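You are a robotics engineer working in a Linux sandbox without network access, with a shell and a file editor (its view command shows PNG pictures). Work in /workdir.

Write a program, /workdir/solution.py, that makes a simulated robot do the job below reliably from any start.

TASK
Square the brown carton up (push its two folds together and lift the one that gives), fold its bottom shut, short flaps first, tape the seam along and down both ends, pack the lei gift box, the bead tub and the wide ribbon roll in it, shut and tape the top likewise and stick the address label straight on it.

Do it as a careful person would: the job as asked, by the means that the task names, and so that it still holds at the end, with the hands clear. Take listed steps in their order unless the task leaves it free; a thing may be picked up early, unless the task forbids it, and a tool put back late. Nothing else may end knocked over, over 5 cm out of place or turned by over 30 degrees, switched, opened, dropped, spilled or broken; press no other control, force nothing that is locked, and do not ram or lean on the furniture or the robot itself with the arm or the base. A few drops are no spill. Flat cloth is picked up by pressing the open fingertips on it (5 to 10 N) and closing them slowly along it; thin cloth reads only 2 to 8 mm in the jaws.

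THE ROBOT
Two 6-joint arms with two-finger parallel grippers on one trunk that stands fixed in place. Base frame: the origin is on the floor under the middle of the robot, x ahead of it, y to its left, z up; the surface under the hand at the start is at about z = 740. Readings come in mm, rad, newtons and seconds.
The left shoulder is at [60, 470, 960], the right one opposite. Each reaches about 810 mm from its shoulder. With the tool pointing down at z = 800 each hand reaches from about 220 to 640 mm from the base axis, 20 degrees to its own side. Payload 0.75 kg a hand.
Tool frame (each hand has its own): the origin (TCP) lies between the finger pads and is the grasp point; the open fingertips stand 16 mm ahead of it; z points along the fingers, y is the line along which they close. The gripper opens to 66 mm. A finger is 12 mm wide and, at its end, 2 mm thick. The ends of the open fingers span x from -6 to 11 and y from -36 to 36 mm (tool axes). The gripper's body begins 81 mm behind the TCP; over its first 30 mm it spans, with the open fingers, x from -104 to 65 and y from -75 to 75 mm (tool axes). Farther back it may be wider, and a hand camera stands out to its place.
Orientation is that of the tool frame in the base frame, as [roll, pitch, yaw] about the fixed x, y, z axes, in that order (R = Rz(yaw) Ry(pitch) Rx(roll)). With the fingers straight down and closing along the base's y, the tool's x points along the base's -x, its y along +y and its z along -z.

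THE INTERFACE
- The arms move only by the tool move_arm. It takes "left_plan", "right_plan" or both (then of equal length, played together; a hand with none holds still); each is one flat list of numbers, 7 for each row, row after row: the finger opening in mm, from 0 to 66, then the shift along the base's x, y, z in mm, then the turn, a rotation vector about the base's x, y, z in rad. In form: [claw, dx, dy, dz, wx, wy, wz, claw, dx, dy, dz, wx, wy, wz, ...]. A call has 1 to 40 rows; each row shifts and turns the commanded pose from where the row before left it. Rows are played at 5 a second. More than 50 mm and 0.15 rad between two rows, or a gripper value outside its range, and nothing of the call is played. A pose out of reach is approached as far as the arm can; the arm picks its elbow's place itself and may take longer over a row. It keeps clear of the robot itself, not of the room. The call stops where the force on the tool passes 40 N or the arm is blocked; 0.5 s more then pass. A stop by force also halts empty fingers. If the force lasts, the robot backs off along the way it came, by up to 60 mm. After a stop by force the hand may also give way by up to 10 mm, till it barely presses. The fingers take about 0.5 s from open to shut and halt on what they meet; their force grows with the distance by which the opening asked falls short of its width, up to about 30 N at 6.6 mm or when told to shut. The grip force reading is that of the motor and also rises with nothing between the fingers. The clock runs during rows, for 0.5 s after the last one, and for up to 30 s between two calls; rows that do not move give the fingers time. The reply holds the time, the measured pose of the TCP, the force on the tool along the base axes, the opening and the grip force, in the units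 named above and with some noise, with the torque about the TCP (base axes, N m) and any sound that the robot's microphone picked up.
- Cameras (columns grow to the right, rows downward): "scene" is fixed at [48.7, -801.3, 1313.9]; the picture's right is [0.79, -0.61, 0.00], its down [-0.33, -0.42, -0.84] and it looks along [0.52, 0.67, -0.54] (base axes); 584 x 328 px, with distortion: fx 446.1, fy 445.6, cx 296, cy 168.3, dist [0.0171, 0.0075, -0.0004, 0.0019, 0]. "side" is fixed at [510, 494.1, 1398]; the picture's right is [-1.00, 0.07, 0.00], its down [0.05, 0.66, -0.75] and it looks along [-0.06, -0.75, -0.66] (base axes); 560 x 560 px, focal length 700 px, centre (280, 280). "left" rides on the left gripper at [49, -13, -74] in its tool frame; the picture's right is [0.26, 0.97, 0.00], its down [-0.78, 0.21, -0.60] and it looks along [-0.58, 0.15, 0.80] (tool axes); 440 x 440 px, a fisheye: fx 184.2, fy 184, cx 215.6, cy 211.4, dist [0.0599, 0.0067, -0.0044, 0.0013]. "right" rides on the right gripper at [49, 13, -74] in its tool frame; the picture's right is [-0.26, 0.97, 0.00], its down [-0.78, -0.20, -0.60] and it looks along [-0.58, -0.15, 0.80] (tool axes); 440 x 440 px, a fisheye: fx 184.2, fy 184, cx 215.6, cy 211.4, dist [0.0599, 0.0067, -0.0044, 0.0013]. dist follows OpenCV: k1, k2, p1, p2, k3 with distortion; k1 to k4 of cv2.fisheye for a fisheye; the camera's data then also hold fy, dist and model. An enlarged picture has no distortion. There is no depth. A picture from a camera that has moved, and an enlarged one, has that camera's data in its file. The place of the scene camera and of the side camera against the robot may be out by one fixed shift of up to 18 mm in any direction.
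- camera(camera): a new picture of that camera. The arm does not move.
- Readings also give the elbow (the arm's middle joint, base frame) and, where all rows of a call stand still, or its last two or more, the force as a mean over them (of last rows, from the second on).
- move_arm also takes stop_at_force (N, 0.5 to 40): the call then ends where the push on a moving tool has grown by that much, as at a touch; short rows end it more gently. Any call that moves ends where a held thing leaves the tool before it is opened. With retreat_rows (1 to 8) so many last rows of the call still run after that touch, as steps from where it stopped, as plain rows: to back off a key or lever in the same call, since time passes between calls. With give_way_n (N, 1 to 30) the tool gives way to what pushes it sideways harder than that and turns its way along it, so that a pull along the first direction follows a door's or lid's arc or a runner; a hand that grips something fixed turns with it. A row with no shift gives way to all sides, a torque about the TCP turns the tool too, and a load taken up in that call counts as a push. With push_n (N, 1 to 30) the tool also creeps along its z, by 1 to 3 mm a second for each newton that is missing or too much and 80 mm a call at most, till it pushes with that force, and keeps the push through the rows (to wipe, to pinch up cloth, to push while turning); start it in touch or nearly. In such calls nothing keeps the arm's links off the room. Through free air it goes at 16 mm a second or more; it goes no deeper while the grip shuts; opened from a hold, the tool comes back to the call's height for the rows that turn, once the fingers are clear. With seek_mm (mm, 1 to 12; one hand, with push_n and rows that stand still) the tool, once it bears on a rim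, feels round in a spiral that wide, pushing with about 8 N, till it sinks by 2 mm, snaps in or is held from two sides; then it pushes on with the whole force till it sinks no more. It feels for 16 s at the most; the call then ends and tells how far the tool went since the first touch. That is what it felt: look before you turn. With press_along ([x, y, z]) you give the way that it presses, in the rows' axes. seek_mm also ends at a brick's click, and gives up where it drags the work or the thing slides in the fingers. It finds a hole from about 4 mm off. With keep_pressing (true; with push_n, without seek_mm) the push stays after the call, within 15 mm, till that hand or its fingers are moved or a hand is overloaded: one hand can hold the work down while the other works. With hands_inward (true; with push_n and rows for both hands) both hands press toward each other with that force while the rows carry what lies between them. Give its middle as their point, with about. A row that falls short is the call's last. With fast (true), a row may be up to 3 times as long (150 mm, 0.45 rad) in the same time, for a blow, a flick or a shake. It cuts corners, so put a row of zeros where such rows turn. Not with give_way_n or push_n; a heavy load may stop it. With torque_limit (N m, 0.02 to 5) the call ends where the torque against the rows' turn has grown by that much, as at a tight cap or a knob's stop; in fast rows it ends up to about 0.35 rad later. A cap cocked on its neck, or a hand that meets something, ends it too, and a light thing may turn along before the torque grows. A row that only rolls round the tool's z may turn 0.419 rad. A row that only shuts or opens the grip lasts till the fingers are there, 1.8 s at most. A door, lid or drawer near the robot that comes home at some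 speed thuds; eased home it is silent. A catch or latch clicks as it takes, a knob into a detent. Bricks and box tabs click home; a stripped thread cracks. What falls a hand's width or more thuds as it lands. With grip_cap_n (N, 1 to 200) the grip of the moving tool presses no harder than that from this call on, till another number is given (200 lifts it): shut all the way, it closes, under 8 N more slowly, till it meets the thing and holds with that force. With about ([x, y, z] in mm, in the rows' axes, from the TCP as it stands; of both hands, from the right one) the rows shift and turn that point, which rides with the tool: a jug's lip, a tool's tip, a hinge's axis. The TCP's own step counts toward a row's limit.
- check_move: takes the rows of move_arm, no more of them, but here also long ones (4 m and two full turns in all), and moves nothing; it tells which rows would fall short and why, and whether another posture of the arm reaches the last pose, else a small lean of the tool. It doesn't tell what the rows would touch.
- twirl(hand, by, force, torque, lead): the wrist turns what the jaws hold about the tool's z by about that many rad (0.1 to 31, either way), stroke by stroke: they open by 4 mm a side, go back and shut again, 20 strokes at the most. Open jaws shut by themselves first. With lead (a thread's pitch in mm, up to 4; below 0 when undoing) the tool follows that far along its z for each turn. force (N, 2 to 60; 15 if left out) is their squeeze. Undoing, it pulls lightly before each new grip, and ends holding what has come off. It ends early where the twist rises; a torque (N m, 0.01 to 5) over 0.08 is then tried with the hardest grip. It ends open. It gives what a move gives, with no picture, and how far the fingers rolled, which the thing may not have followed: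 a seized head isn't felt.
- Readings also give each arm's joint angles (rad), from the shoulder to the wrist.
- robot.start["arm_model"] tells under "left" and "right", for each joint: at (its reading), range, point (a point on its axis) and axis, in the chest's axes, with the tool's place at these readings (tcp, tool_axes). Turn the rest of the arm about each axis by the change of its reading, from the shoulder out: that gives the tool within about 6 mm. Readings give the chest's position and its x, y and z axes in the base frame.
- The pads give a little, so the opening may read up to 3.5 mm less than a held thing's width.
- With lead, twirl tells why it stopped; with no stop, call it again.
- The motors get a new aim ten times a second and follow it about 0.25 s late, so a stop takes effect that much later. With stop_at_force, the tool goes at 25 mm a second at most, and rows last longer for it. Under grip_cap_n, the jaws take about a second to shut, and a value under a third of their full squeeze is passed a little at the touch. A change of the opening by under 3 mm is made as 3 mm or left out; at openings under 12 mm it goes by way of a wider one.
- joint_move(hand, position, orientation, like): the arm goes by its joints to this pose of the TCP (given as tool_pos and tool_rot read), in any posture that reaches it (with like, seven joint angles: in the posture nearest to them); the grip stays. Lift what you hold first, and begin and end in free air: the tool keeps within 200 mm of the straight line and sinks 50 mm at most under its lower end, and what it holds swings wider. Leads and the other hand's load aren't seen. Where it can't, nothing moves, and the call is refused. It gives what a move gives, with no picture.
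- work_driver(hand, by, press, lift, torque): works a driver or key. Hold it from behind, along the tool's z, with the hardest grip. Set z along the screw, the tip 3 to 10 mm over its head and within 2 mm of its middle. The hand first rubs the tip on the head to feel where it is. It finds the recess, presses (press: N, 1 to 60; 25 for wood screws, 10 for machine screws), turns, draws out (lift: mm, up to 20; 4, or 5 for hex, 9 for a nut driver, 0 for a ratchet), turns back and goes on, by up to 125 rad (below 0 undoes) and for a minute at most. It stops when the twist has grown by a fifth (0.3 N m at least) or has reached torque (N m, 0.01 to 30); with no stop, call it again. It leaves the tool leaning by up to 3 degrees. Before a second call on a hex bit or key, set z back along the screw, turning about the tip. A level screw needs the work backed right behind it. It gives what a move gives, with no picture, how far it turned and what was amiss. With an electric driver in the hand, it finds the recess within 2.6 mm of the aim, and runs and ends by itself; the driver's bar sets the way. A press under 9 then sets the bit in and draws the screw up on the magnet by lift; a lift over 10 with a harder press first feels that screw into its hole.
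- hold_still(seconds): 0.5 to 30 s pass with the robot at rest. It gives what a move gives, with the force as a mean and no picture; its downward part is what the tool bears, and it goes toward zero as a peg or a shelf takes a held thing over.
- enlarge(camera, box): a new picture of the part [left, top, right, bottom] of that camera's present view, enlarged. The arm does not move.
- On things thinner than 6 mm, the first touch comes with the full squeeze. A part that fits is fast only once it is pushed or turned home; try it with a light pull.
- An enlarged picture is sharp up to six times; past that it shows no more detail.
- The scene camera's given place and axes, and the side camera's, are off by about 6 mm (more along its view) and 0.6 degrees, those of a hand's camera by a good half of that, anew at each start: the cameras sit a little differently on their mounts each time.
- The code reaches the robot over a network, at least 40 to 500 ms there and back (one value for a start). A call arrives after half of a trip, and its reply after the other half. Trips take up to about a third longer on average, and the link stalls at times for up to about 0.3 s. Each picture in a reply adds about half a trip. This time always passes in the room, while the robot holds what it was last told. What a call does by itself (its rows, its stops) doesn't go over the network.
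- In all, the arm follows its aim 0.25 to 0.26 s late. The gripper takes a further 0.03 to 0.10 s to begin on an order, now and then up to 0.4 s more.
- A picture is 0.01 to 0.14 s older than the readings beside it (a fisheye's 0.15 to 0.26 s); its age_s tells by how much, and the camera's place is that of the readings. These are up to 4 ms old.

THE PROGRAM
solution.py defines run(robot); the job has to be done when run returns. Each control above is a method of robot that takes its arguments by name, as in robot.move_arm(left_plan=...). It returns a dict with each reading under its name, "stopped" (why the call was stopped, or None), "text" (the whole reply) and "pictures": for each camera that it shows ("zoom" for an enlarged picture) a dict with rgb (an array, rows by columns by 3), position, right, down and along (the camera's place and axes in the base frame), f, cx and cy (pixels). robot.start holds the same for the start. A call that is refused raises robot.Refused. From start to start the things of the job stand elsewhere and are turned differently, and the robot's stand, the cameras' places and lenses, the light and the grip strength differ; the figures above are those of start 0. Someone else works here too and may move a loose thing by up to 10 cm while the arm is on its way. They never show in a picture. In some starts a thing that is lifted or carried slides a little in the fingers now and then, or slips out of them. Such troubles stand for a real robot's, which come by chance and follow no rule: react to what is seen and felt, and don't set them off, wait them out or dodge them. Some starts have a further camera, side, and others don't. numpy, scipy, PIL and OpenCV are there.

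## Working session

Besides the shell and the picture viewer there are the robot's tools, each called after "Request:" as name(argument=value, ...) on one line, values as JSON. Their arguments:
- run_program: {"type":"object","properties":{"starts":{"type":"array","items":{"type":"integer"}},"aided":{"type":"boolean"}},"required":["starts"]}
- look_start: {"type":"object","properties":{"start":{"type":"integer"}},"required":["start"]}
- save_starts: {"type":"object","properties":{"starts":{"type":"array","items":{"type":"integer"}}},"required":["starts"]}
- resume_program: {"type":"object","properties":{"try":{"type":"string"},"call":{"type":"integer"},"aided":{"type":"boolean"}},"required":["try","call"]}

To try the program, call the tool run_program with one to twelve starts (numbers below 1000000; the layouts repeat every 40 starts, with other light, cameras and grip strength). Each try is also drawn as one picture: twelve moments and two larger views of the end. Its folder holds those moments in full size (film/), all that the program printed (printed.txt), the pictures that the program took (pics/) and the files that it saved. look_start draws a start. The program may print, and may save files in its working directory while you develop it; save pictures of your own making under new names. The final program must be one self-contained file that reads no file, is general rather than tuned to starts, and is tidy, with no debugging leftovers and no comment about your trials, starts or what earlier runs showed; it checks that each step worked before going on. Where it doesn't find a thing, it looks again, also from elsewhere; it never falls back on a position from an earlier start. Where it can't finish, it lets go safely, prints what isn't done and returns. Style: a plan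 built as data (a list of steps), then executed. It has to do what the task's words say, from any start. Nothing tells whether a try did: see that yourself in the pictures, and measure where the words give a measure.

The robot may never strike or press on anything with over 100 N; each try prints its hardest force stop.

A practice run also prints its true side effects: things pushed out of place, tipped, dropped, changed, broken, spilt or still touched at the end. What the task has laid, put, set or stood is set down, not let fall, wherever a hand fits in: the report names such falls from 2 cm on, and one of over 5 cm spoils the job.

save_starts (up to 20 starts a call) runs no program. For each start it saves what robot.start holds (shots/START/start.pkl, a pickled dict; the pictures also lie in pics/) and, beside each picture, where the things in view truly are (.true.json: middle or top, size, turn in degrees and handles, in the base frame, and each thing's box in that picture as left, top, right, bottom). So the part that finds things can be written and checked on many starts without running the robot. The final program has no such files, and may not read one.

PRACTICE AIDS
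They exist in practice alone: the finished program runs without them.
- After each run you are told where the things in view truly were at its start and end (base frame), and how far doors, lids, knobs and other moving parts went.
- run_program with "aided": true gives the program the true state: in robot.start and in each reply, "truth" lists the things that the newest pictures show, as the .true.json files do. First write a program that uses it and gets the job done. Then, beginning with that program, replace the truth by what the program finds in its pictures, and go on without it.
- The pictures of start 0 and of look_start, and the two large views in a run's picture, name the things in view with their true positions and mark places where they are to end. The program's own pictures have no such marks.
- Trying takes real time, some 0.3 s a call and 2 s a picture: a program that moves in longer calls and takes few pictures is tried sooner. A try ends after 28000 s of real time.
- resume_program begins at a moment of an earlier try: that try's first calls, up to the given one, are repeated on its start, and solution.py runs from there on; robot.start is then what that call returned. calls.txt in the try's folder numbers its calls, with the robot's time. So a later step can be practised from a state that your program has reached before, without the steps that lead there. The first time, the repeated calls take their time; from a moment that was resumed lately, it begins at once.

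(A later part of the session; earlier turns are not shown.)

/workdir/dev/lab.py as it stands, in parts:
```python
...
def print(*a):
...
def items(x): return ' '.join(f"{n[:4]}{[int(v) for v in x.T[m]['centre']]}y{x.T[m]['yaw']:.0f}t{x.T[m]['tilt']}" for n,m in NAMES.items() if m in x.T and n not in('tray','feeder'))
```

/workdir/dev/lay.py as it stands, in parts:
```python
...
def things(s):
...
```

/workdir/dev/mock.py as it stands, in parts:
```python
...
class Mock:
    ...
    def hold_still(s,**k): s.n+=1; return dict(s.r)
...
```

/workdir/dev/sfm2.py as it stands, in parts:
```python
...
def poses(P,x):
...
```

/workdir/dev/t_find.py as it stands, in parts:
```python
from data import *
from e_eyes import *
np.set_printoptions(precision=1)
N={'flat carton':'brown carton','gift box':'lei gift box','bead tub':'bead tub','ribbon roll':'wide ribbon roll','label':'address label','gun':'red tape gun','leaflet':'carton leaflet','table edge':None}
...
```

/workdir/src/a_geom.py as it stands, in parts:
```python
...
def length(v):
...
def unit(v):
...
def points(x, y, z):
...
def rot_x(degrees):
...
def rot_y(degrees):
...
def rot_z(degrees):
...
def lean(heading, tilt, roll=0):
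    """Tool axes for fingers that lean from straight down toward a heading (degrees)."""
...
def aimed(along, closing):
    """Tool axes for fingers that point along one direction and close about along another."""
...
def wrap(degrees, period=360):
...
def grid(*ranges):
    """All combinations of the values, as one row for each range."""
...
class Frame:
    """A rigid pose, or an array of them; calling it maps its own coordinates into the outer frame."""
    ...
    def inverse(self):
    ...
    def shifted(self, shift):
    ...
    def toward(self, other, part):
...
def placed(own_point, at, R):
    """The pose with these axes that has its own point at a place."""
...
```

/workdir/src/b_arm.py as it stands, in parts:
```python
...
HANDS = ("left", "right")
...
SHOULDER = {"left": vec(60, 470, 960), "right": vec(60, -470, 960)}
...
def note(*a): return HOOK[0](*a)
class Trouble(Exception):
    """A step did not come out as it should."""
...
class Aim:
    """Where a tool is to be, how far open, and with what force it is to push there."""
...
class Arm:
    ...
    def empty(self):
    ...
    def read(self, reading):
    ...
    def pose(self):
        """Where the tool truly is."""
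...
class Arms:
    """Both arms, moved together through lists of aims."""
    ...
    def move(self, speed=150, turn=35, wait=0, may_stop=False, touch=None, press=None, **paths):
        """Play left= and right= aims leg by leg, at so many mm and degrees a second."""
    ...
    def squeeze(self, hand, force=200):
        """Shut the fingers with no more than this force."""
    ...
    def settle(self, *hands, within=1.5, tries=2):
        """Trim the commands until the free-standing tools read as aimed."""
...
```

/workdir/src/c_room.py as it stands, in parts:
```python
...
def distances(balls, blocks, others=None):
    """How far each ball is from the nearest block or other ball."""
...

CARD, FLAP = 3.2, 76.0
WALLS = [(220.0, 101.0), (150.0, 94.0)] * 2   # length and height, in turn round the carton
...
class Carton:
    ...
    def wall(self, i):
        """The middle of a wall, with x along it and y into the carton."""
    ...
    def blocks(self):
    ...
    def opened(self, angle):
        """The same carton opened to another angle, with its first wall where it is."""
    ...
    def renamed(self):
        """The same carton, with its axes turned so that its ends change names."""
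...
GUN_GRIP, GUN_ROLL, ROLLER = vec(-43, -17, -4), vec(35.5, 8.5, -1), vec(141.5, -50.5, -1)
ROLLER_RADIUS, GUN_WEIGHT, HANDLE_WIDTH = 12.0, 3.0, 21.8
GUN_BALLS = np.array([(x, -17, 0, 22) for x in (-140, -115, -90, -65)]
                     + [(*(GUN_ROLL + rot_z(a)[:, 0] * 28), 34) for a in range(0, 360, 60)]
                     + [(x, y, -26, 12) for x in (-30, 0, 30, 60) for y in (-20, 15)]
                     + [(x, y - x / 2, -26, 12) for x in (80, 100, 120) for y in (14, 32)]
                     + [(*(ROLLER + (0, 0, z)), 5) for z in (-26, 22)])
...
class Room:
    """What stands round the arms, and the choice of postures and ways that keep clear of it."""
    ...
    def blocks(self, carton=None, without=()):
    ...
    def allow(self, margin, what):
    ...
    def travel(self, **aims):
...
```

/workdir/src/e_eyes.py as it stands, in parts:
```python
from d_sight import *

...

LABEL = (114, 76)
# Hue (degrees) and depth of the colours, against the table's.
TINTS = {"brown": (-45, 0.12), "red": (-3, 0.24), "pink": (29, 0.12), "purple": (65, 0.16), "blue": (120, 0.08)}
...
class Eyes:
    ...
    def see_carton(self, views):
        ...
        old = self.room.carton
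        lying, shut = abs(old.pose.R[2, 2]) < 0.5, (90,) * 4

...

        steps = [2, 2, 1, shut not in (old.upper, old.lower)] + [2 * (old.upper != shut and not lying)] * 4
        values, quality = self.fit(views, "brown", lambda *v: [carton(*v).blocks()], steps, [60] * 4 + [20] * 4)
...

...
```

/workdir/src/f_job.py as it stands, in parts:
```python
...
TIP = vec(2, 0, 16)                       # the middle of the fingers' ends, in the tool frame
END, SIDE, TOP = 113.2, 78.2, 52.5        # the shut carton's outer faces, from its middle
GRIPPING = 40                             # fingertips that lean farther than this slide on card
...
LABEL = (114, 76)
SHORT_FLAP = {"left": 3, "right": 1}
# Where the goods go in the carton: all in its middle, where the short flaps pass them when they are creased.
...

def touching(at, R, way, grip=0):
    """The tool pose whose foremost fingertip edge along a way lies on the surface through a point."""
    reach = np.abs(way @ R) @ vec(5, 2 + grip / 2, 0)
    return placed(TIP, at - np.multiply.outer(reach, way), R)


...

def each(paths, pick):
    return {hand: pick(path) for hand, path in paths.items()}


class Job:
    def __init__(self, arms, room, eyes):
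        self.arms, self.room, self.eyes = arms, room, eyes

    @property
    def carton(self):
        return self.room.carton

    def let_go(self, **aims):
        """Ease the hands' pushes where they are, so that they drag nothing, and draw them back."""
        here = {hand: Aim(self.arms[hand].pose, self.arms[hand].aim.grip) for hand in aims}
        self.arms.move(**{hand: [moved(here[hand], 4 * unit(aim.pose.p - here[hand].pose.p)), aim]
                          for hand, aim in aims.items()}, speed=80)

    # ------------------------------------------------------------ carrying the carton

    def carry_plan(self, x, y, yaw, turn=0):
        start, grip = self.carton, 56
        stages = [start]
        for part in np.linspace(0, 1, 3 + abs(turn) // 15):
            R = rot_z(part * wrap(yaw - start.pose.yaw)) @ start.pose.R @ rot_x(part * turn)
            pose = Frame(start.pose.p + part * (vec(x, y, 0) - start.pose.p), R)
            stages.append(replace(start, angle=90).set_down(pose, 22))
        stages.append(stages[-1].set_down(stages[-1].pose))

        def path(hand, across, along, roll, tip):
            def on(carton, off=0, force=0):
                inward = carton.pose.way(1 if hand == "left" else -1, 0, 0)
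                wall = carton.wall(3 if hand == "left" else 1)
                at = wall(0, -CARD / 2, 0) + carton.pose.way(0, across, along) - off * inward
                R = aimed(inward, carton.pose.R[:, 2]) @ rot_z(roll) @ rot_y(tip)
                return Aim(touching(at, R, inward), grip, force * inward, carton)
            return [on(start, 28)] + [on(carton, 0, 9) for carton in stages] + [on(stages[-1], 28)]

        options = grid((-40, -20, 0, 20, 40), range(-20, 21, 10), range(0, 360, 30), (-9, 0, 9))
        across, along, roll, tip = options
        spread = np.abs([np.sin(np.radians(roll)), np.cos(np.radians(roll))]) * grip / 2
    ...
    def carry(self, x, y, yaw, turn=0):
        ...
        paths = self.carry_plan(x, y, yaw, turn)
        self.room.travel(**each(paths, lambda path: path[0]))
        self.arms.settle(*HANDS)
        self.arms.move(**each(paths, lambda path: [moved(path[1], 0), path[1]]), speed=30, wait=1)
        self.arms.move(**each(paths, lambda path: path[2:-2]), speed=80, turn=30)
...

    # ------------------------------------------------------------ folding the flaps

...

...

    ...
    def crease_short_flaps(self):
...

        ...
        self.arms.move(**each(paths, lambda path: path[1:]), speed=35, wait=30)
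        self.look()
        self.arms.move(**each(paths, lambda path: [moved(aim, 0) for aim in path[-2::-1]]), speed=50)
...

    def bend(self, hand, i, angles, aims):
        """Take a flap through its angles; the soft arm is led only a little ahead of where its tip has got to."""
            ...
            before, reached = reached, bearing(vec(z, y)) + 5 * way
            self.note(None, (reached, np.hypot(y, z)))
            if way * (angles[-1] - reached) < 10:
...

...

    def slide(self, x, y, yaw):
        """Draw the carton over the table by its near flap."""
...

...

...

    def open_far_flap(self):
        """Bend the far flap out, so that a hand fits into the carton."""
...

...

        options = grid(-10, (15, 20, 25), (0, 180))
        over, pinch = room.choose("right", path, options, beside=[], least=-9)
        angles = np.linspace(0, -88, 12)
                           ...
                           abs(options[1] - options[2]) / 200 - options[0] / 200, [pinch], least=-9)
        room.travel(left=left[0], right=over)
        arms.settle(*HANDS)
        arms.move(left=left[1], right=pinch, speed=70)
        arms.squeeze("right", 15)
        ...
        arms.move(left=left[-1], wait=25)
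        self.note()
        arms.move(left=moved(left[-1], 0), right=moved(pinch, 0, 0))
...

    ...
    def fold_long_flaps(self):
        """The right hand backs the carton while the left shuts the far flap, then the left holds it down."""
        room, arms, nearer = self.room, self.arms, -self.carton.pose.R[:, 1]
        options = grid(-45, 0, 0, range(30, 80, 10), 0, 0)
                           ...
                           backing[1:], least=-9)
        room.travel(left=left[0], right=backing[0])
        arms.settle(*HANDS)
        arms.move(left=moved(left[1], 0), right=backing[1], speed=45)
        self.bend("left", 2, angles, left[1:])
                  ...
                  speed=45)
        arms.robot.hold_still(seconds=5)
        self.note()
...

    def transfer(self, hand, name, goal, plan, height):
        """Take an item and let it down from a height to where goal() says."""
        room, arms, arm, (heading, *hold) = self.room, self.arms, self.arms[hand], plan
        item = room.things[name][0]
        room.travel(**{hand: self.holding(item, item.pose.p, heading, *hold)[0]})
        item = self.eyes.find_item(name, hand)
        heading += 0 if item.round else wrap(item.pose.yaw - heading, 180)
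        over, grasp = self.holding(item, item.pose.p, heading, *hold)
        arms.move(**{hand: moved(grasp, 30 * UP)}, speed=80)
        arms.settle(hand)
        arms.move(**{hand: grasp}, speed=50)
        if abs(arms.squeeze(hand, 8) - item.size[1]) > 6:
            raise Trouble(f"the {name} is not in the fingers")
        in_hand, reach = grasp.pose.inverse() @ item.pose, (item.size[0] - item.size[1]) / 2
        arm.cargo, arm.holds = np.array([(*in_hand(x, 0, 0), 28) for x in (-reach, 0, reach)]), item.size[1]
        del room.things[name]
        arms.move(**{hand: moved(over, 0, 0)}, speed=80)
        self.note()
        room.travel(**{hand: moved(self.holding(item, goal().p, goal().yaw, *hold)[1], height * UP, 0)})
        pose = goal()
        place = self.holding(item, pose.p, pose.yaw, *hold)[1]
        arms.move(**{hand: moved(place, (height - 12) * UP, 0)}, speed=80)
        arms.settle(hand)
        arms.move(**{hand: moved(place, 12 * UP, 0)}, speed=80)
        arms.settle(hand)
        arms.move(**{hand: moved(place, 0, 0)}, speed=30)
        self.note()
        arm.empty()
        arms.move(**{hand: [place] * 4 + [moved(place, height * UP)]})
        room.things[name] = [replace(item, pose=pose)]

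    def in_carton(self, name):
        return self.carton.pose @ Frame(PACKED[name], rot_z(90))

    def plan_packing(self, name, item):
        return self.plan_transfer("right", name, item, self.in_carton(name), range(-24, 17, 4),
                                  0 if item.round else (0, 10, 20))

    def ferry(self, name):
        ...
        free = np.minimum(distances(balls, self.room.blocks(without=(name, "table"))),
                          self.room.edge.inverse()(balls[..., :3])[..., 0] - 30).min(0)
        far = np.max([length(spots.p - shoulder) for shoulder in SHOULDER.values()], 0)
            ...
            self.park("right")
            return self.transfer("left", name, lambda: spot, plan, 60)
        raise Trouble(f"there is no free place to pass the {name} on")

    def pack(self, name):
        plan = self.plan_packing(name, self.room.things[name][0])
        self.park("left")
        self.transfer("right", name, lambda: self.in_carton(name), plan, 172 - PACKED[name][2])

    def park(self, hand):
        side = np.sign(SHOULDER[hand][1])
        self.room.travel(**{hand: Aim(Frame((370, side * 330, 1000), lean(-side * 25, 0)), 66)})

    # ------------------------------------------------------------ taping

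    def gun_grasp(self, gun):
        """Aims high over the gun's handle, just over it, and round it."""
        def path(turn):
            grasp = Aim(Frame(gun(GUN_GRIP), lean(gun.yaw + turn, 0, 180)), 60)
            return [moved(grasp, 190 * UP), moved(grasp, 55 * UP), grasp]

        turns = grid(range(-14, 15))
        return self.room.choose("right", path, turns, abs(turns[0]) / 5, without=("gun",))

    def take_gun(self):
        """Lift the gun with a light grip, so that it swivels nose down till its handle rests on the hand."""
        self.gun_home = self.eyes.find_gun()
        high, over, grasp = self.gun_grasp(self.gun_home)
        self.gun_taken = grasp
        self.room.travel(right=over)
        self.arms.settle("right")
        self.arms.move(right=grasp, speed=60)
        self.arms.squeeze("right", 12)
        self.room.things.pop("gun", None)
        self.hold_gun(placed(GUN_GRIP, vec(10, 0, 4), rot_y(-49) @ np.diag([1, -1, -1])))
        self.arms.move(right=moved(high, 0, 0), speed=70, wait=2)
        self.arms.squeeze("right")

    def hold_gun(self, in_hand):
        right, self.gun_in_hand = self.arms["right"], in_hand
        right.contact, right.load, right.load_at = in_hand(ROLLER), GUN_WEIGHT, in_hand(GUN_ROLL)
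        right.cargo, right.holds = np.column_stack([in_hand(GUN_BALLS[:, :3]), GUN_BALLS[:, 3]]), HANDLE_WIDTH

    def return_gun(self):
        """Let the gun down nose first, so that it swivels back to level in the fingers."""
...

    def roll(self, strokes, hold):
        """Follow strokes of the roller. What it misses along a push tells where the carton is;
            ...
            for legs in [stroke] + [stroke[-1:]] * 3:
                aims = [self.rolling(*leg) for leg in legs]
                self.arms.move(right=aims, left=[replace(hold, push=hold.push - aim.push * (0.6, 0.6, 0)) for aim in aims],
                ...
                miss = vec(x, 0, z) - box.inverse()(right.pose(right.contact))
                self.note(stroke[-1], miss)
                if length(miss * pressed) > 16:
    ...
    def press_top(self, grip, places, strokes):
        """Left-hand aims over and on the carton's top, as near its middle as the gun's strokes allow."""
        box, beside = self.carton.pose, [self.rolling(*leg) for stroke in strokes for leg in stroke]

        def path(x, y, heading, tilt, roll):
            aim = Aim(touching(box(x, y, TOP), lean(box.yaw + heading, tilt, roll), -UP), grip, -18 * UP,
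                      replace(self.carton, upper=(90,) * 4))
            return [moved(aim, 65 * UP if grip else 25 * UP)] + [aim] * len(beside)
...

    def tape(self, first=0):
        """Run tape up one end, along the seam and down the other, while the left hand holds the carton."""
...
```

```bash
cd /workdir && python3 - <<'E'
import re
s=open('src_old/f_job.py').read()
s=re.sub(r",\s+least=-\d","",s)
s=s.replace("LABEL = (114, 76)\n","").replace("self.note(None, (reached, np.hypot(y, z)))",'note("bend", reached, np.hypot(y, z))').replace("self.note(stroke[-1], miss)",'note("roll", stroke[-1], miss)').replace("self.note()",'note("see")').replace("self.look()",'note("see")')
def between(a,b,new):
    global s
    i=s.index(a); j=s.index(b,i) if b else len(s); s=s[:i]+new+s[j:]
s=s.replace('''END, SIDE, TOP =''','''NAIL = vec(7, 0, 16)                      # their corner on the camera's side
END, SIDE, TOP =''')
between("def each(","    # ------------------------------------------------------------ folding the flaps",'''def each(paths, pick):
    return {hand: pick(path) for hand, path in paths.items()}


def corner(carton):
    """A lying carton's near left corner on the table, with x along its near edge and z up."""
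    return carton.wall(0) @ Frame((-WALLS[0][0] / 2, -CARD / 2, WALLS[0][1] / 2 + FLAP), rot_x(-90))


def standing(carton, x, y, yaw, turn=0):
    """A carton set down elsewhere, turned about its length."""
    return carton.set_down(Frame((x, y, 0), rot_z(yaw - carton.pose.yaw) @ carton.pose.R @ rot_x(turn)))


class Job:
    def __init__(self, robot):
        self.arms = Arms(robot)
        self.room = Room(self.arms)
        self.eyes = Eyes(self.arms, self.room)
        self.put_back = None   # sets down again what a hand has picked up

    @property
    def carton(self):
        return self.room.carton

    def on_table(self, at):
        """How far places lie inside the table's edge."""
        return self.eyes.poses["table"].inverse()(at)[..., 0]

    def keep_free(self, carton, gap=12, overhang=35):
        edges = np.concatenate([outlines(block)[2] for block in carton.blocks()])
        free = distances(np.c_[edges, np.full(len(edges), gap)], self.room.blocks(without=("table", "carton")))
        self.room.allow(min(free.min(), self.on_table(edges).min() + overhang), "carton")

    def approach(self, **aims):
        """Bring the hands up to the carton, and make sure that it is still there."""
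        self.room.travel(**aims)
        self.arms.settle(*aims)
        self.eyes.see_carton(self.eyes.snap(*aims))

    def let_go(self, **aims):
        """Ease the hands' pushes where they are, so that they drag nothing, and draw them back."""
        here = {hand: Aim(self.arms[hand].pose, self.arms[hand].aim.grip) for hand in aims}
        self.arms.move(**{hand: [moved(here[hand], 4 * unit(aim.pose.p - here[hand].pose.p)), aim]
                          for hand, aim in aims.items()}, speed=80)

    def park(self, *hands):
        sides = {hand: np.sign(SHOULDER[hand][1]) for hand in hands}
        self.room.travel(**each(sides, lambda side: Aim(Frame((370, side * 400 - 70, 1000), lean(-side * 20, 0)), 66)))

    def recover(self):
        """Take the hands off whatever they touch, and set down what they still hold."""
        self.arms.rest(0.5)
        for hand, arm in reversed(self.arms.arm.items()):
            if arm.width < arm.holds - 8:
                arm.empty()
                self.put_back = None
            here = Aim(arm.pose, 0 if arm.holds else max(arm.aim.grip, 30 * (arm.width > 1.2)))
            with suppress(Trouble):
                self.arms.move(**{hand: [here, here, moved(here, 30 * UP - here.pose.way(0, 0, 55))]}, speed=60)
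        put_back, self.put_back = self.put_back, None
        if put_back:
            put_back()

    def survey(self):
        self.eyes.survey()
        self.gun_home = self.eyes.poses["gun"]

    # ------------------------------------------------------------ squaring the carton

    def drag_plan(self, goal):
        stages = [replace(self.carton, pose=self.carton.pose.toward(goal.pose, part)) for part in (0, 0.5, 1)]

        def path(along, across, heading, tilt, roll):
            aims = [Aim(corner(carton) @ touching(points(along, across, 8), lean(heading, tilt, roll), -UP), 50, -9 * UP,
                        carton) for carton in stages]
            return [moved(aims[0], 50 * UP)] + aims + [moved(aims[-1], 50 * UP)]

        self.keep_free(stages[1], 0, 70)
        options = grid((25, 60), (50, 90, 130), range(-15, 76, 15), range(0, 31, 10), 0)
        left = self.room.choose("left", path, options, (options[0] - options[1] + 3 * options[3]) / 300, [], flips=[1])
        options = grid(205, 130, range(90, 181, 15), (0, 10, 20), 0)
        return {"left": left, "right": self.room.choose("right", path, options, options[3] / 100, left, flips=[1])}

    def drag(self, goal):
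        """Press the flat carton with both hands and draw it over the table."""
        def drawing(path):
            pull = 3.5 * unit(path[-2].pose.p - path[1].pose.p + 1e-6)
            return [replace(aim, push=aim.push + pull) for aim in path[1:-1]]

        paths = self.drag_plan(goal)
        self.approach(**each(paths, lambda path: path[0]))
        self.arms.move(**each(paths, lambda path: [moved(path[1], 4 * UP), path[1]]), speed=40)
        self.arms.move(**each(paths, drawing), speed=50, turn=15, wait=2)
        self.let_go(**each(paths, lambda path: path[-1]))
        self.room.carton = goal

    def pinning(self, carton, across, up, push=(0, 0, 0)):
        """The left fingertips at the edge of the lowest flap, which stands out a little from the one on it."""
        frame = corner(carton)
        return Aim(frame @ placed(NAIL, vec(70, across, up), aimed((0.25, 0.5, -1), (0, 1, 0))), 0, frame.way(push), carton)

    def lifting(self, carton, roll, angle, reach, up=0, push=(-2, 0, 0)):
        """The right hand's lower finger under the wall that rises."""
        frame, at = corner(carton), vec(217, 22, 4 + up) + rot_y(-angle) @ (reach, 0, -3)
        return Aim(frame @ placed(points(0, -np.sign(roll) * 25, TIP[2]), at, lean(180, 48, roll)), 50, frame.way(push))

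    def squaring_plan(self, carton):
        """The left hand's way into the open carton, the right hand's hold on the flat one, and its roll for lifting."""
        room, frame = self.room, corner(carton)

        def inside(heading, roll):
            return [Aim(frame @ touching(vec(110, across, up), lean(heading, 52, roll), -UP), 0, -14 * UP,
                        carton.opened(max(carton.angle, 16))) for across, up in ((-30, 42), (0, 14), (12, 8), (12, 3))]

        def on_top(heading, tilt):
            return [Aim(frame @ touching(vec(200, 160, 11), lean(heading, tilt), -UP), 60, -10 * UP, carton)]

        def under(roll):
            return [self.lifting(carton, roll, *stage) for stage in ((0, 175), (45, 140), (90, 133), (130, 133))]

        room.allow(self.on_table(frame([(70, -18, 0), (385, 22, 0)])).min() - 14, "carton")
        self.keep_free(carton)
        self.keep_free(carton.opened(130))
        room.choose("left", lambda _: [self.pinning(carton, across, 4) for across in (-18, 5)], grid(0), 0, [], flips=[1])
        options = grid(range(52, 93, 10), (40, 60, 80))
        left = room.choose("left", inside, options, abs(options.T - (72, 60)).sum(1) / 100, [], flips=[1])
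        hold, = room.choose("right", on_top, grid((150, 180), (0, 15)), 0, [self.pinning(carton, 0, 4)], flips=[1])
        room.choose("right", under, grid((90, -90)), (0, 0.3), [], ("carton",), [1])
        return left, hold, room.chosen[0]

    def place_flat(self):
        """Draw the carton to where both hands have room to square it and to pick it up."""
        def plan(x, y, yaw, moving):
            carton = standing(self.carton, x, y, yaw)
            self.squaring_plan(carton)
            square = carton.opened(90)
            self.carry_plan(square, *square.pose.p[:2], yaw, rough=True)
            if moving:
                self.drag_plan(carton)

        for attempt in range(4):
            self.eyes.find_carton()
            here = vec(*self.carton.pose.p[:2], self.carton.pose.yaw, 0)
            spots = np.c_[here, grid(range(380, 521, 20), range(-420, -119, 25), range(-120, -69, 10), 1)]
            *spot, moving = self.room.best_spot(plan, spots, length((spots.T - here) / (60, 60, 12, 9))
                                                + spots[3] * (2 + 3 * attempt))
            if not moving:
                return
            self.drag(standing(self.carton, *spot))
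        raise Trouble("the flat carton does not slide")

    def prise(self):
        """Pin the carton's lower layer, and lift its right fold till the creases give."""
        arms, carton = self.arms, self.carton
        _, hold, roll = self.squaring_plan(carton)
        pin, lift = partial(self.pinning, carton), partial(self.lifting, carton, roll)
        nail = lambda: corner(carton).inverse()(arms["left"].pose(NAIL))
        self.approach(left=pin(-18, 55), right=moved(hold, 55 * UP))
        arms.move(left=pin(-18, 12), right=moved(hold, 9 * UP), speed=80)
        arms.move(left=pin(-18, 0, -3 * UP), right=hold, speed=20)
        table, rise = nail()[2], 5
        level = arms["right"].pose.p[2] - hold.pose.p[2] - 2
        for _ in range(5):
            arms.move(left=pin(-18, table + rise), speed=20)
            arms.settle("left", within=1)
            arms.move(left=pin(5, table + rise, (0, 1.5, 0)), speed=15)
            arms.move(left=pin(nail()[1], table, (0, 1.5, -4)), speed=15)
            _, across, up = nail()
            note("pin", table, level, rise, across, up - table)
            if 1.2 < up - table < 5 and across < 9:
                break
            rise += 2 if up - table <= 1.2 else -2
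            arms.move(left=pin(across - 5, up + 4), speed=20)
        else:
            raise Trouble("the fingertips find no hold on the carton's lower layer")
        arms.move(left=Aim(push=corner(carton).way(0, 1, -12)), right=moved(hold, 60 * UP))
        self.room.travel(right=lift(0, 172, 50, 0 * UP))
        arms.move(right=lift(0, 172, level + 9, 0 * UP), speed=60)
        arms.move(right=[lift(0, reach, level, (-1.5, 0, -2)) for reach in (170, 139)], speed=15)
        arms.move(right=[lift(angle, 138, level) for angle in range(5, 56, 5)], speed=30, wait=15)
        note("see")
        arms.move(right=[lift(angle, 140, level, 0 * UP) for angle in range(50, 9, -10)], speed=60)
        self.let_go(left=pin(-30, 50), right=lift(10, 185, 25, 0 * UP))
        self.room.carton = carton.opened(16)

    def overbend(self):
        """Hold the lower wall down from inside, and push the folds so far past square that they spring back to it."""
        arms, carton = self.arms, self.carton
        left, _, roll = self.squaring_plan(carton)
        lift, first = partial(self.lifting, carton, roll), max(carton.angle - 9, 2)
        self.approach(left=moved(left[0], 0), right=lift(first, 185, 15, 0 * UP))
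        arms.move(left=[moved(aim, 0) for aim in left[1:3]], right=lift(first, 175, 0, 0 * UP), speed=50)
        arms.move(left=left[-1], speed=20)
        arms.move(right=[lift(angle, 133) for angle in np.linspace(first, 130, 16)], speed=55)
        note("see")
        arms.rest(12)
        arms.move(right=[lift(angle, 133, 0, 0 * UP) for angle in range(120, 49, -10)] + [lift(50, 185, 0, 0 * UP)],
                  speed=70)
        self.let_go(left=moved(left[0], 0))
        self.room.carton = carton.opened(85)

    def square(self):
        self.eyes.find_carton()
        if self.carton.angle < 9:
            self.place_flat()
            self.prise()
            self.eyes.find_carton()
        if 9 <= self.carton.angle < 70:
            self.overbend()
            self.eyes.find_carton()
        if self.carton.angle < 70:
            raise Trouble("the carton has not opened")

    # ------------------------------------------------------------ turning the carton

    def carry_plan(self, start, x, y, yaw, rough=False):
        grip, goal, stages = 56, vec(x, y, start.pose.yaw + wrap(yaw - start.pose.yaw), 90), [start]
        for stage in np.linspace((*start.pose.p[:2], start.pose.yaw, 0), goal, 3 if rough else 9):
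            carton = standing(replace(start, angle=90), *stage)
            stages.append(replace(carton, pose=carton.pose.shifted(22 * UP)))
        stages.append(carton)
        for carton in stages[:1:-1]:
            self.keep_free(carton, *(12, 35) if carton is stages[-1] else (5, 99))

        def path(hand, across, along, roll, tip):
            def on(carton, off=0, force=0):
                inward = carton.pose.way(1 if hand == "left" else -1, 0, 0)
                at = carton.wall(SHORT_FLAP[hand])(0, -CARD / 2, 0) + carton.pose.way(0, across, along) - off * inward
                R = aimed(inward, carton.pose.R[:, 2]) @ rot_z(roll) @ rot_y(tip)
                return Aim(touching(at, R, inward), grip, force * inward, carton)
            return [on(start, 28)] + [on(carton, 0, 9) for carton in stages] + [on(stages[-1], 28)]

        options = grid((-40, -20, 0, 20, 40), range(-20, 21, 10), range(0, 360, 30), (-9, 0, 9))
        across, along, roll, tip = options
        spread = np.abs([np.sin(np.radians(roll)), np.cos(np.radians(roll))]) * grip / 2
        fits = (abs(across) + spread[0] < 64) & (abs(along) + spread[1] <= 29)
        if abs(start.angle - 90) > 9:
            fits &= spread[0] < 1
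        paths, cost = {}, abs(across) / 400 + abs(along) / 100 + abs(tip) / 120
        for hand in HANDS:
            paths[hand] = self.room.choose(hand, partial(path, hand), options[:, fits], cost[fits], [])
            fits &= (across == self.room.chosen[0]) & (along == self.room.chosen[1])
        return paths

    def carry(self, spots, cost, then):
        """Clamp the carton's ends, give it a quarter turn, and set it down where then(carton) finds room."""
        def plan(*spot):
            then(standing(replace(self.carton, angle=90), *spot, 90))
            self.carry_plan(self.carton, *spot, rough=True)

        paths = self.carry_plan(self.carton, *self.room.best_spot(plan, spots, cost))
        self.approach(**each(paths, lambda path: path[0]))
        self.arms.move(**each(paths, lambda path: [moved(path[1], 0), path[1]]), speed=30, wait=1)
        self.arms.move(**each(paths, lambda path: path[2:-2]), speed=80, turn=30)
        note("see")
        self.arms.move(**each(paths, lambda path: [path[-2], moved(path[-2], 0), path[-1]]), speed=35)
        carton = paths["left"][-1].carton
        self.room.carton = carton.renamed() if carton.pose.R[2, 2] < -0.5 else carton

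    def stand_on_end(self):
        self.eyes.find_carton()
        if self.carton.pose.R[2, 2] < 0.5:
            self.carry(WORK_SPOTS, WORK_COST, lambda carton: self.taping_plan(carton.renamed()))

    def turn_over(self):
        spots = grid(range(340, 501, 20), range(-350, -99, 25), range(-110, -49, 10))
        for _ in range(2):
            self.eyes.find_carton()
            cost = length((spots.T - (*self.carton.pose.p[:2], self.carton.pose.yaw)) / (50, 50, 15))
            if self.carton.pose.R[2, 2] < 0.5:
                self.carry(spots, cost, lambda carton: None)
            elif self.carton.upper == SHUT:
                self.carry(spots, cost, lambda on_side: self.carry_plan(on_side, *on_side.pose.p[:2], on_side.pose.yaw, True))

''')
s=s.replace("from d_sight import *","from e_eyes import *\nfrom functools import partial")
s=s.replace('''SHORT_FLAP = {''','''WORK_SPOTS = grid(range(340, 461, 20), range(-240, -159, 20), range(-65, -39, 5))   # x, y, yaw for taping
WORK_COST = length((WORK_SPOTS.T - (400, -200, -55)) / (20, 20, 5))
SHORT_FLAP = {''')
s=s.replace('''        self.room.travel(**each(paths, lambda path: path[0]))
        self.arms.settle(*HANDS)
''','''        self.approach(**each(paths, lambda path: path[0]))
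''')
s=s.replace('''    def bend(self''','''    def fold_short_flaps(self):
        self.eyes.find_carton()
        self.push_short_flaps()
        self.eyes.find_carton()
        self.crease_short_flaps()

    def bend(self''')
between("    def slide(","    def open_far_flap",'''    def slide(self):
        """Draw the carton over the table by its near flap, to where it can be packed and taped."""
        def plan(*spot):
            carton = standing(self.carton, *spot)
            self.keep_free(carton)
            self.taping_plan(carton)

        def path(*option):
            first, last = (self.pinching(carton, 0, *option) for carton in (self.carton, goal))
            return [moved(first, 70 * UP), first, last, moved(last, 70 * UP)]

        self.eyes.find_carton()
        goal = standing(self.carton, *self.room.best_spot(plan, WORK_SPOTS, WORK_COST))
        self.park("left")
        over, first, last, away = self.room.choose("right", path, grid(0, (10, 15, 20, 25), (0, 180)))
        self.approach(right=over)
        self.arms.move(right=first, speed=70)
        self.arms.squeeze("right", 15)
        self.arms.move(right=[moved(first, 3 * UP, 0), moved(last, 3 * UP, 0)], speed=60, turn=25)
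        self.arms.settle("right", within=3)
        self.arms.move(right=[moved(last, 0, 0), last, last, last, away])
        self.room.carton = goal

''')
s=s.replace('''        options = grid(-10, (15, 20, 25), (0, 180))
''','''        self.eyes.find_carton()
        options = grid(-10, (15, 20, 25), (0, 180))
''').replace('''        room.travel(left=left[0], right=over)
        arms.settle(*HANDS)
''','''        self.approach(left=left[0], right=over)
''').replace('''        aims = self.room.choose("left", path, grid((30, 50), range(20, 51, 5), (0, 180)))
        self.room.travel(left=aims[0])
        self.arms.settle("left")
''','''        self.eyes.find_carton()
        self.park("right")
        aims = self.room.choose("left", path, grid((30, 50), range(20, 51, 5), (0, 180)))
        self.approach(left=aims[0])
''').replace('''        room, arms, nearer = self.room''','''        self.eyes.find_carton()
        room, arms, nearer = self.room''').replace('''        room.travel(left=left[0], right=backing[0])
        arms.settle(*HANDS)
''','''        self.approach(left=left[0], right=backing[0])
''').replace("arms.robot.hold_still(seconds=5)","arms.rest(5)")
between("    def transfer(","    def in_carton",'''    def transfer(self, hand, name, goal, plan, height):
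        """Take an item and let it down from a height to a goal."""
        room, arms, arm, (heading, *hold) = self.room, self.arms, self.arms[hand], plan

        def set_down(pose, height):
            place = self.holding(item, pose.p, pose.yaw, *hold)[1]
            room.travel(**{hand: moved(place, height * UP, 0)})
            arms.settle(hand)
            arms.move(**{hand: moved(place, 12 * UP, 0)}, speed=80)
            arms.settle(hand)
            arms.move(**{hand: moved(place, 0, 0)}, speed=30)
            note("see")
            if arm.width < arm.holds - 8 or length(arm.pose.p - place.pose.p) > 12:
                raise Trouble(f"the {name} has not come to its place")
            arm.empty()
            self.put_back = None
            self.eyes.put(name, pose)
            arms.move(**{hand: [place] * 4 + [moved(place, height * UP)]})

        item = room.things[name][0]
        room.travel(**{hand: self.holding(item, item.pose.p, heading, *hold)[0]})
        item = replace(item, pose=self.eyes.confirm(name, hand))
        heading += 0 if item.round else wrap(item.pose.yaw - heading, 180)
        over, grasp = self.holding(item, item.pose.p, heading, *hold)
        arms.move(**{hand: moved(grasp, 30 * UP)}, speed=80)
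        arms.settle(hand)
        arms.move(**{hand: grasp}, speed=50)
        if abs(arms.squeeze(hand, 8) - item.size[1]) > 6:
            arms.move(**{hand: [grasp] * 4 + [over]})
            raise Trouble(f"the {name} is not in the fingers")
        in_hand, reach = grasp.pose.inverse() @ item.pose, (item.size[0] - item.size[1]) / 2
        arm.cargo, arm.holds = np.array([(*in_hand(x, 0, 0), 28) for x in (-reach, 0, reach)]), item.size[1]
        self.put_back = partial(set_down, Frame(item.pose.p, rot_z(heading)), 60)
        del room.things[name]
        arms.move(**{hand: moved(over, 0, 0)}, speed=80)
        set_down(goal, height)

''')
s=s.replace("self.room.edge.inverse()(balls[..., :3])[..., 0] - 30","self.on_table(balls[..., :3]) - 30").replace("lambda: spot, plan","spot, plan")
between("    def pack(","    def roll(",'''    def pack(self, name):
        if name not in self.room.things:
            self.eyes.seek(name, HANDS[self.eyes.poses[name].p[1] < 0])
        self.ferry(name)
        self.eyes.find_carton()
        plan = self.plan_packing(name, self.room.things[name][0])
        self.park("left")
        self.transfer("right", name, self.in_carton(name), plan, 172 - PACKED[name][2])
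        del self.room.things[name]

    # ------------------------------------------------------------ taping

    def grip_gun(self, roll, force, *later):
        """Shut the right hand on the gun's handle; gives the tool's pose in the gun's axes."""
        def path(guns, turn):
            grasps = [Aim(gun @ Frame(GUN_GRIP, lean(turn, 0, roll)), 60) for gun in guns]
            return [moved(grasps[0], 65 * UP)] + grasps

        def plan(gun):
            turns = grid(range(-16, 17))
            return self.room.choose("right", partial(path, (gun, *later)), turns, abs(turns[0]) / 5, None, ("gun",), [1])

        if "gun" not in self.room.things:
            self.eyes.seek("gun", "right")
        self.room.travel(right=plan(self.eyes.poses["gun"])[0])
        grasp = plan(self.eyes.confirm("gun", "right"))[1]
        self.arms.move(right=moved(grasp, 40 * UP), speed=60)
        self.arms.settle("right")
        self.arms.move(right=grasp, speed=60)
        if abs(self.arms.squeeze("right", force) - HANDLE_WIDTH) > 6:
            raise Trouble("the gun's handle is not in the fingers")
        return self.eyes.poses["gun"].inverse() @ grasp.pose

    def release_gun(self, gun):
        here = Aim(self.arms["right"].aim.pose, 60)
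        self.eyes.put("gun", gun)
        self.arms.move(right=[here] * 4 + [moved(here, 70 * UP)])

    def shift_gun(self, goal):
        """Slide the gun over the table."""
        self.park("left")
        for _ in range(3):
            start = self.eyes.poses["gun"]
            if length(start.p - goal.p) < 12 and abs(wrap(start.yaw - goal.yaw)) < 10:
                return
            hold = self.grip_gun(0, 200, goal)
            self.arms.move(right=[Aim((gun @ hold).shifted(3 * UP), 0) for gun in (self.eyes.poses["gun"], goal)], speed=60)
            self.arms.settle("right", within=3)
            self.release_gun(goal)
            self.eyes.confirm("gun", "right")
        raise Trouble("the gun does not slide")

    def clear_gun(self):
        """Slide the gun to the right as far as there is room, so that a hand fits beside the carton."""
        home = self.gun_home
        for y in range(-680, int(home.p[1]) - 25, 20):
            goal = Frame((max(home.p[0], 420), y, home.p[2]))
            balls = np.c_[goal(GUN_BALLS[:, :3]), GUN_BALLS[:, 3]]
            if distances(balls, self.room.blocks(without=("gun", "table"))).min() > 30:
                return self.shift_gun(goal)

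    def restore_gun(self):
        """Slide the gun back to its place, or as near to that as the carton lets it."""
        for aside in range(0, 36, 5):
            goal = self.gun_home.shifted((0, -aside, 0))
            if distances(np.c_[goal(GUN_BALLS[:, :3]), GUN_BALLS[:, 3]], self.carton.blocks()).min() > 5:
                break
        self.shift_gun(goal)

    def take_gun(self):
        """Lift the gun with a light grip, so that it swivels nose down till its handle rests on the hand."""
        self.grip_gun(180, 12)
        grasp = moved(self.arms["right"].aim, 0, 0)
        self.put_back = partial(self.lay_gun_down, self.eyes.poses["gun"], grasp)
        del self.room.things["gun"]
        self.hold_gun(GUN_HELD)
        self.arms.move(right=moved(grasp, 190 * UP), speed=70, wait=2)
        self.arms.squeeze("right")
        self.hold_gun(self.eyes.gun_in_hand(GUN_HELD))

    def hold_gun(self, in_hand):
        right, self.gun_in_hand = self.arms["right"], in_hand
        right.contact, right.load, right.load_at = in_hand(ROLLER), GUN_WEIGHT, in_hand(GUN_ROLL)
        right.cargo, right.holds = np.column_stack([in_hand(GUN_BALLS[:, :3]), GUN_BALLS[:, 3]]), HANDLE_WIDTH

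    def lay_gun_down(self, gun, grasp):
        """Let the gun down nose first, so that it swivels back to level in the fingers."""
        self.room.travel(right=moved(grasp, 190 * UP))
        self.arms.move(right=moved(grasp, 30 * UP), speed=70)
        self.arms["right"].empty()
        self.put_back = None
        self.arms.move(right=grasp, speed=30)
        self.release_gun(gun)

    def rolling(self, box, in_hand, x, z, slant, push=(0, 0)):
        """The aim that has the roller over the seam, with the handle slanting the way that it goes."""
        R = box.R @ rot_y(-slant) @ np.array([[0, 1, 0], [0, 0, -1], [-1, 0, 0]])
        return Aim(placed(ROLLER, box(x, 0, z), R) @ in_hand.inverse(), 0, box.way(push[0], -np.hypot(*push) / 6, push[1]))

    def stroke(self, legs):
        return [self.rolling(self.carton.pose @ Frame(self.lead), self.gun_in_hand, *leg) for leg in legs]

    def taping_plan(self, carton):
        aims = [self.rolling(carton.pose, GUN_HELD, *legs[-1]) for legs in TAPE_START + TAPE_TOP + TAPE_END]
        self.room.choose("right", lambda _: aims, grid(0), 0, [], ("carton", "gun"), [1])

''')
s=s.replace("aims = [self.rolling(*leg) for leg in legs]","aims = self.stroke(legs)").replace("[self.rolling(*leg) for stroke in strokes for leg in stroke]","self.stroke(sum(strokes, []))").replace("upper=(90,) * 4","upper=SHUT")
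between("    def tape(",None,'''    def tape(self):
        """Run tape up one end, along the seam and down the other, while the left hand holds the carton."""
        self.eyes.find_carton()
        self.take_gun()
        self.lead = np.zeros(3)
        self.room.travel(right=self.stroke([(WALL_RUN + 40, TOP - 34, -58)])[0])
        for grip, places, strokes in TAPE_RUN:
            over, on = self.press_top(grip, places, strokes)
            self.approach(left=over)
            self.arms.move(left=[replace(on, push=on.push * grip / 200), on], speed=50)
            self.room.carton = on.carton
            self.roll(strokes, on)
            note("see")
            self.let_go(left=over)
        self.park("left")
        self.put_back()

    # ------------------------------------------------------------ labelling

    def pinching_label(self, label, turn, roll, grip=0):
        return Aim(label @ placed(TIP, vec(14 - LABEL[0] / 2, 0, 0), lean(turn, 64, roll)), grip)

    def stick_label(self):
        """Draw the label off its backing by the end that stands out, lay it on free end first, and press it on."""
        arms, room = self.arms, self.room

        def taking(label, *hold):
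            pinch = self.pinching_label(label, *hold, 26)
            return [moved(pinch, label.way(-60, 0, 70), 66), moved(pinch, label.way(-45, 0, 8)), pinch,
                    moved(pinch, label.way(-120, 0, 50), 0), moved(pinch, label.way(-120, 0, 140), 0)]

        def laying(*hold):
            return [self.pinching_label(goal @ Frame((x, 0, z)), *hold, grip) for x, z, grip in LABEL_WAY]

        def dab(x, y, tilt, roll):
            aim = Aim(touching(goal(x, y, 0), goal.R @ lean(180, tilt, roll), -UP), 44, -6 * UP)
            return [moved(aim, 15 * UP), moved(aim, 0), aim, aim, aim, moved(aim, 15 * UP)]

        self.eyes.find_carton()
        self.park("right")
        goal, label, options = self.carton.pose @ Frame((0, 33, TOP)), self.eyes.poses["label"], grid(range(-30, 31, 5), (90, -90))
        over = room.choose("left", lambda *o: taking(label, *o) + laying(*o), options, abs(options[0]) / 5, None, ("label",))[0]
        hold = room.chosen
        room.travel(left=over)
        _, before, pinch, *away = taking(self.eyes.confirm("label", "left"), *hold)
        arms.move(left=before, speed=80)
        arms.settle("left")
        arms.move(left=pinch, speed=40)
        arms.settle("left")
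        arms.squeeze("left")
        arms.move(left=away, speed=40)
        note("see")
        way = laying(*hold)
        room.travel(left=replace(way[0], flip=over.flip))
        arms.move(left=way[1])
        arms.settle("left")
        arms.move(left=way[2:5], speed=30, wait=1)
        note("see")
        first = room.choose("right", lambda *o: dab(0, 0, *o) + dab(45, 0, *o), grid((10, 20, 30), (0, 180)))
        rest = [aim for x in (20, -22, -46) for aim in dab(x, 0, *room.chosen)]
        room.travel(right=moved(first[0], 20 * UP))
        arms.move(right=first[:-1], speed=50)
        arms.move(left=way[5:6] * 5 + way[6:], speed=30)
        arms.move(right=first[-1:] + rest + [moved(rest[-1], 60 * UP)], speed=50)
''')
s=s.replace('''

def touching(''','''
# The label's pinched end on its way down: how far ahead, how high, and the fingers' opening.
LABEL_WAY = [(21, 100, 0), (21, 72, 0), (17, 54, 0), (7, 30, 0), (0, 7, 0), (0, 7, 10), (-12, 8, 10), (-40, 14, 10),
             (-90, 60, 10)]


def touching(''',1)
open('src/f_job.py','w').write(s)
s=open('src/c_room.py').read()
s=s.replace("GUN_BALLS = np","GUN_HELD = placed(GUN_GRIP, vec(8, 0, 2), rot_y(-49) @ np.diag([1, -1, -1]))   # about how it hangs in the tool frame\nGUN_BALLS = np").replace("CARD, FLAP = 3.2, 76.0","CARD, FLAP, SHUT = 3.2, 76.0, (90,) * 4")
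open('src/c_room.py','w').write(s)
s=open('src/e_eyes.py').read()
s=s.replace("lying, shut = abs(old.pose.R[2, 2]) < 0.5, (90,) * 4","lying = abs(old.pose.R[2, 2]) < 0.5").replace("shut not in","SHUT not in").replace("!= shut","!= SHUT")
open('src/e_eyes.py','w').write(s)
E
cat > src/g_plan.py <<'E'
from f_job import *

# ---------------------------------------------------------------- the plan

TRIES = 4
PLAN = [
    ("find the things", Job.survey),
    ("make room beside the carton", Job.clear_gun),
    ("square the carton up", Job.square),
    ("stand it bottom up", Job.stand_on_end),
    ("fold the bottom's short flaps", Job.fold_short_flaps),
    ("fold the bottom's long flaps", Job.fold_long_flaps),
    ("tape the bottom", Job.tape),
    ("turn the carton over", Job.turn_over),
    ("draw it into reach", Job.slide),
    ("bend the far flap out of the way", Job.open_far_flap),
    ("pack the lei gift box", Job.pack, "gift box"),
    ("pack the ribbon roll", Job.pack, "ribbon roll"),
    ("pack the bead tub", Job.pack, "bead tub"),
    ("fold the top's short flaps", Job.fold_short_flaps),
    ("turn the far flap up again", Job.raise_far_flap),
    ("fold the top's long flaps", Job.fold_long_flaps),
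    ("tape the top", Job.tape),
    ("stick the label on", Job.stick_label),
    ("put the tape gun back", Job.restore_gun),
    ("take the hands away", Job.park, *HANDS),
]


def attempt(job, name, action, *arguments):
    """Try a step till its checks pass; after a failure the hands let go and it begins with a new look."""
    failures = (Trouble, job.arms.robot.Refused)
    for _ in range(TRIES):
        try:
            action(job, *arguments)
            return True
        except failures as trouble:
            note("trouble", trouble)
            print(f"{name}: {trouble}")
            with suppress(*failures):
                job.recover()
    with suppress(*failures):
        job.park(*HANDS)
    return False


def run(robot):
    job = Job(robot)
    for number, step in enumerate(PLAN):
        if not attempt(job, *step):
            print("Not done: " + "; ".join(name for name, *_ in PLAN[number:]))
            return
E
python3 -c "
import sys; sys.path.insert(0,'src'); import g_plan"
```

```text
(no output)
```

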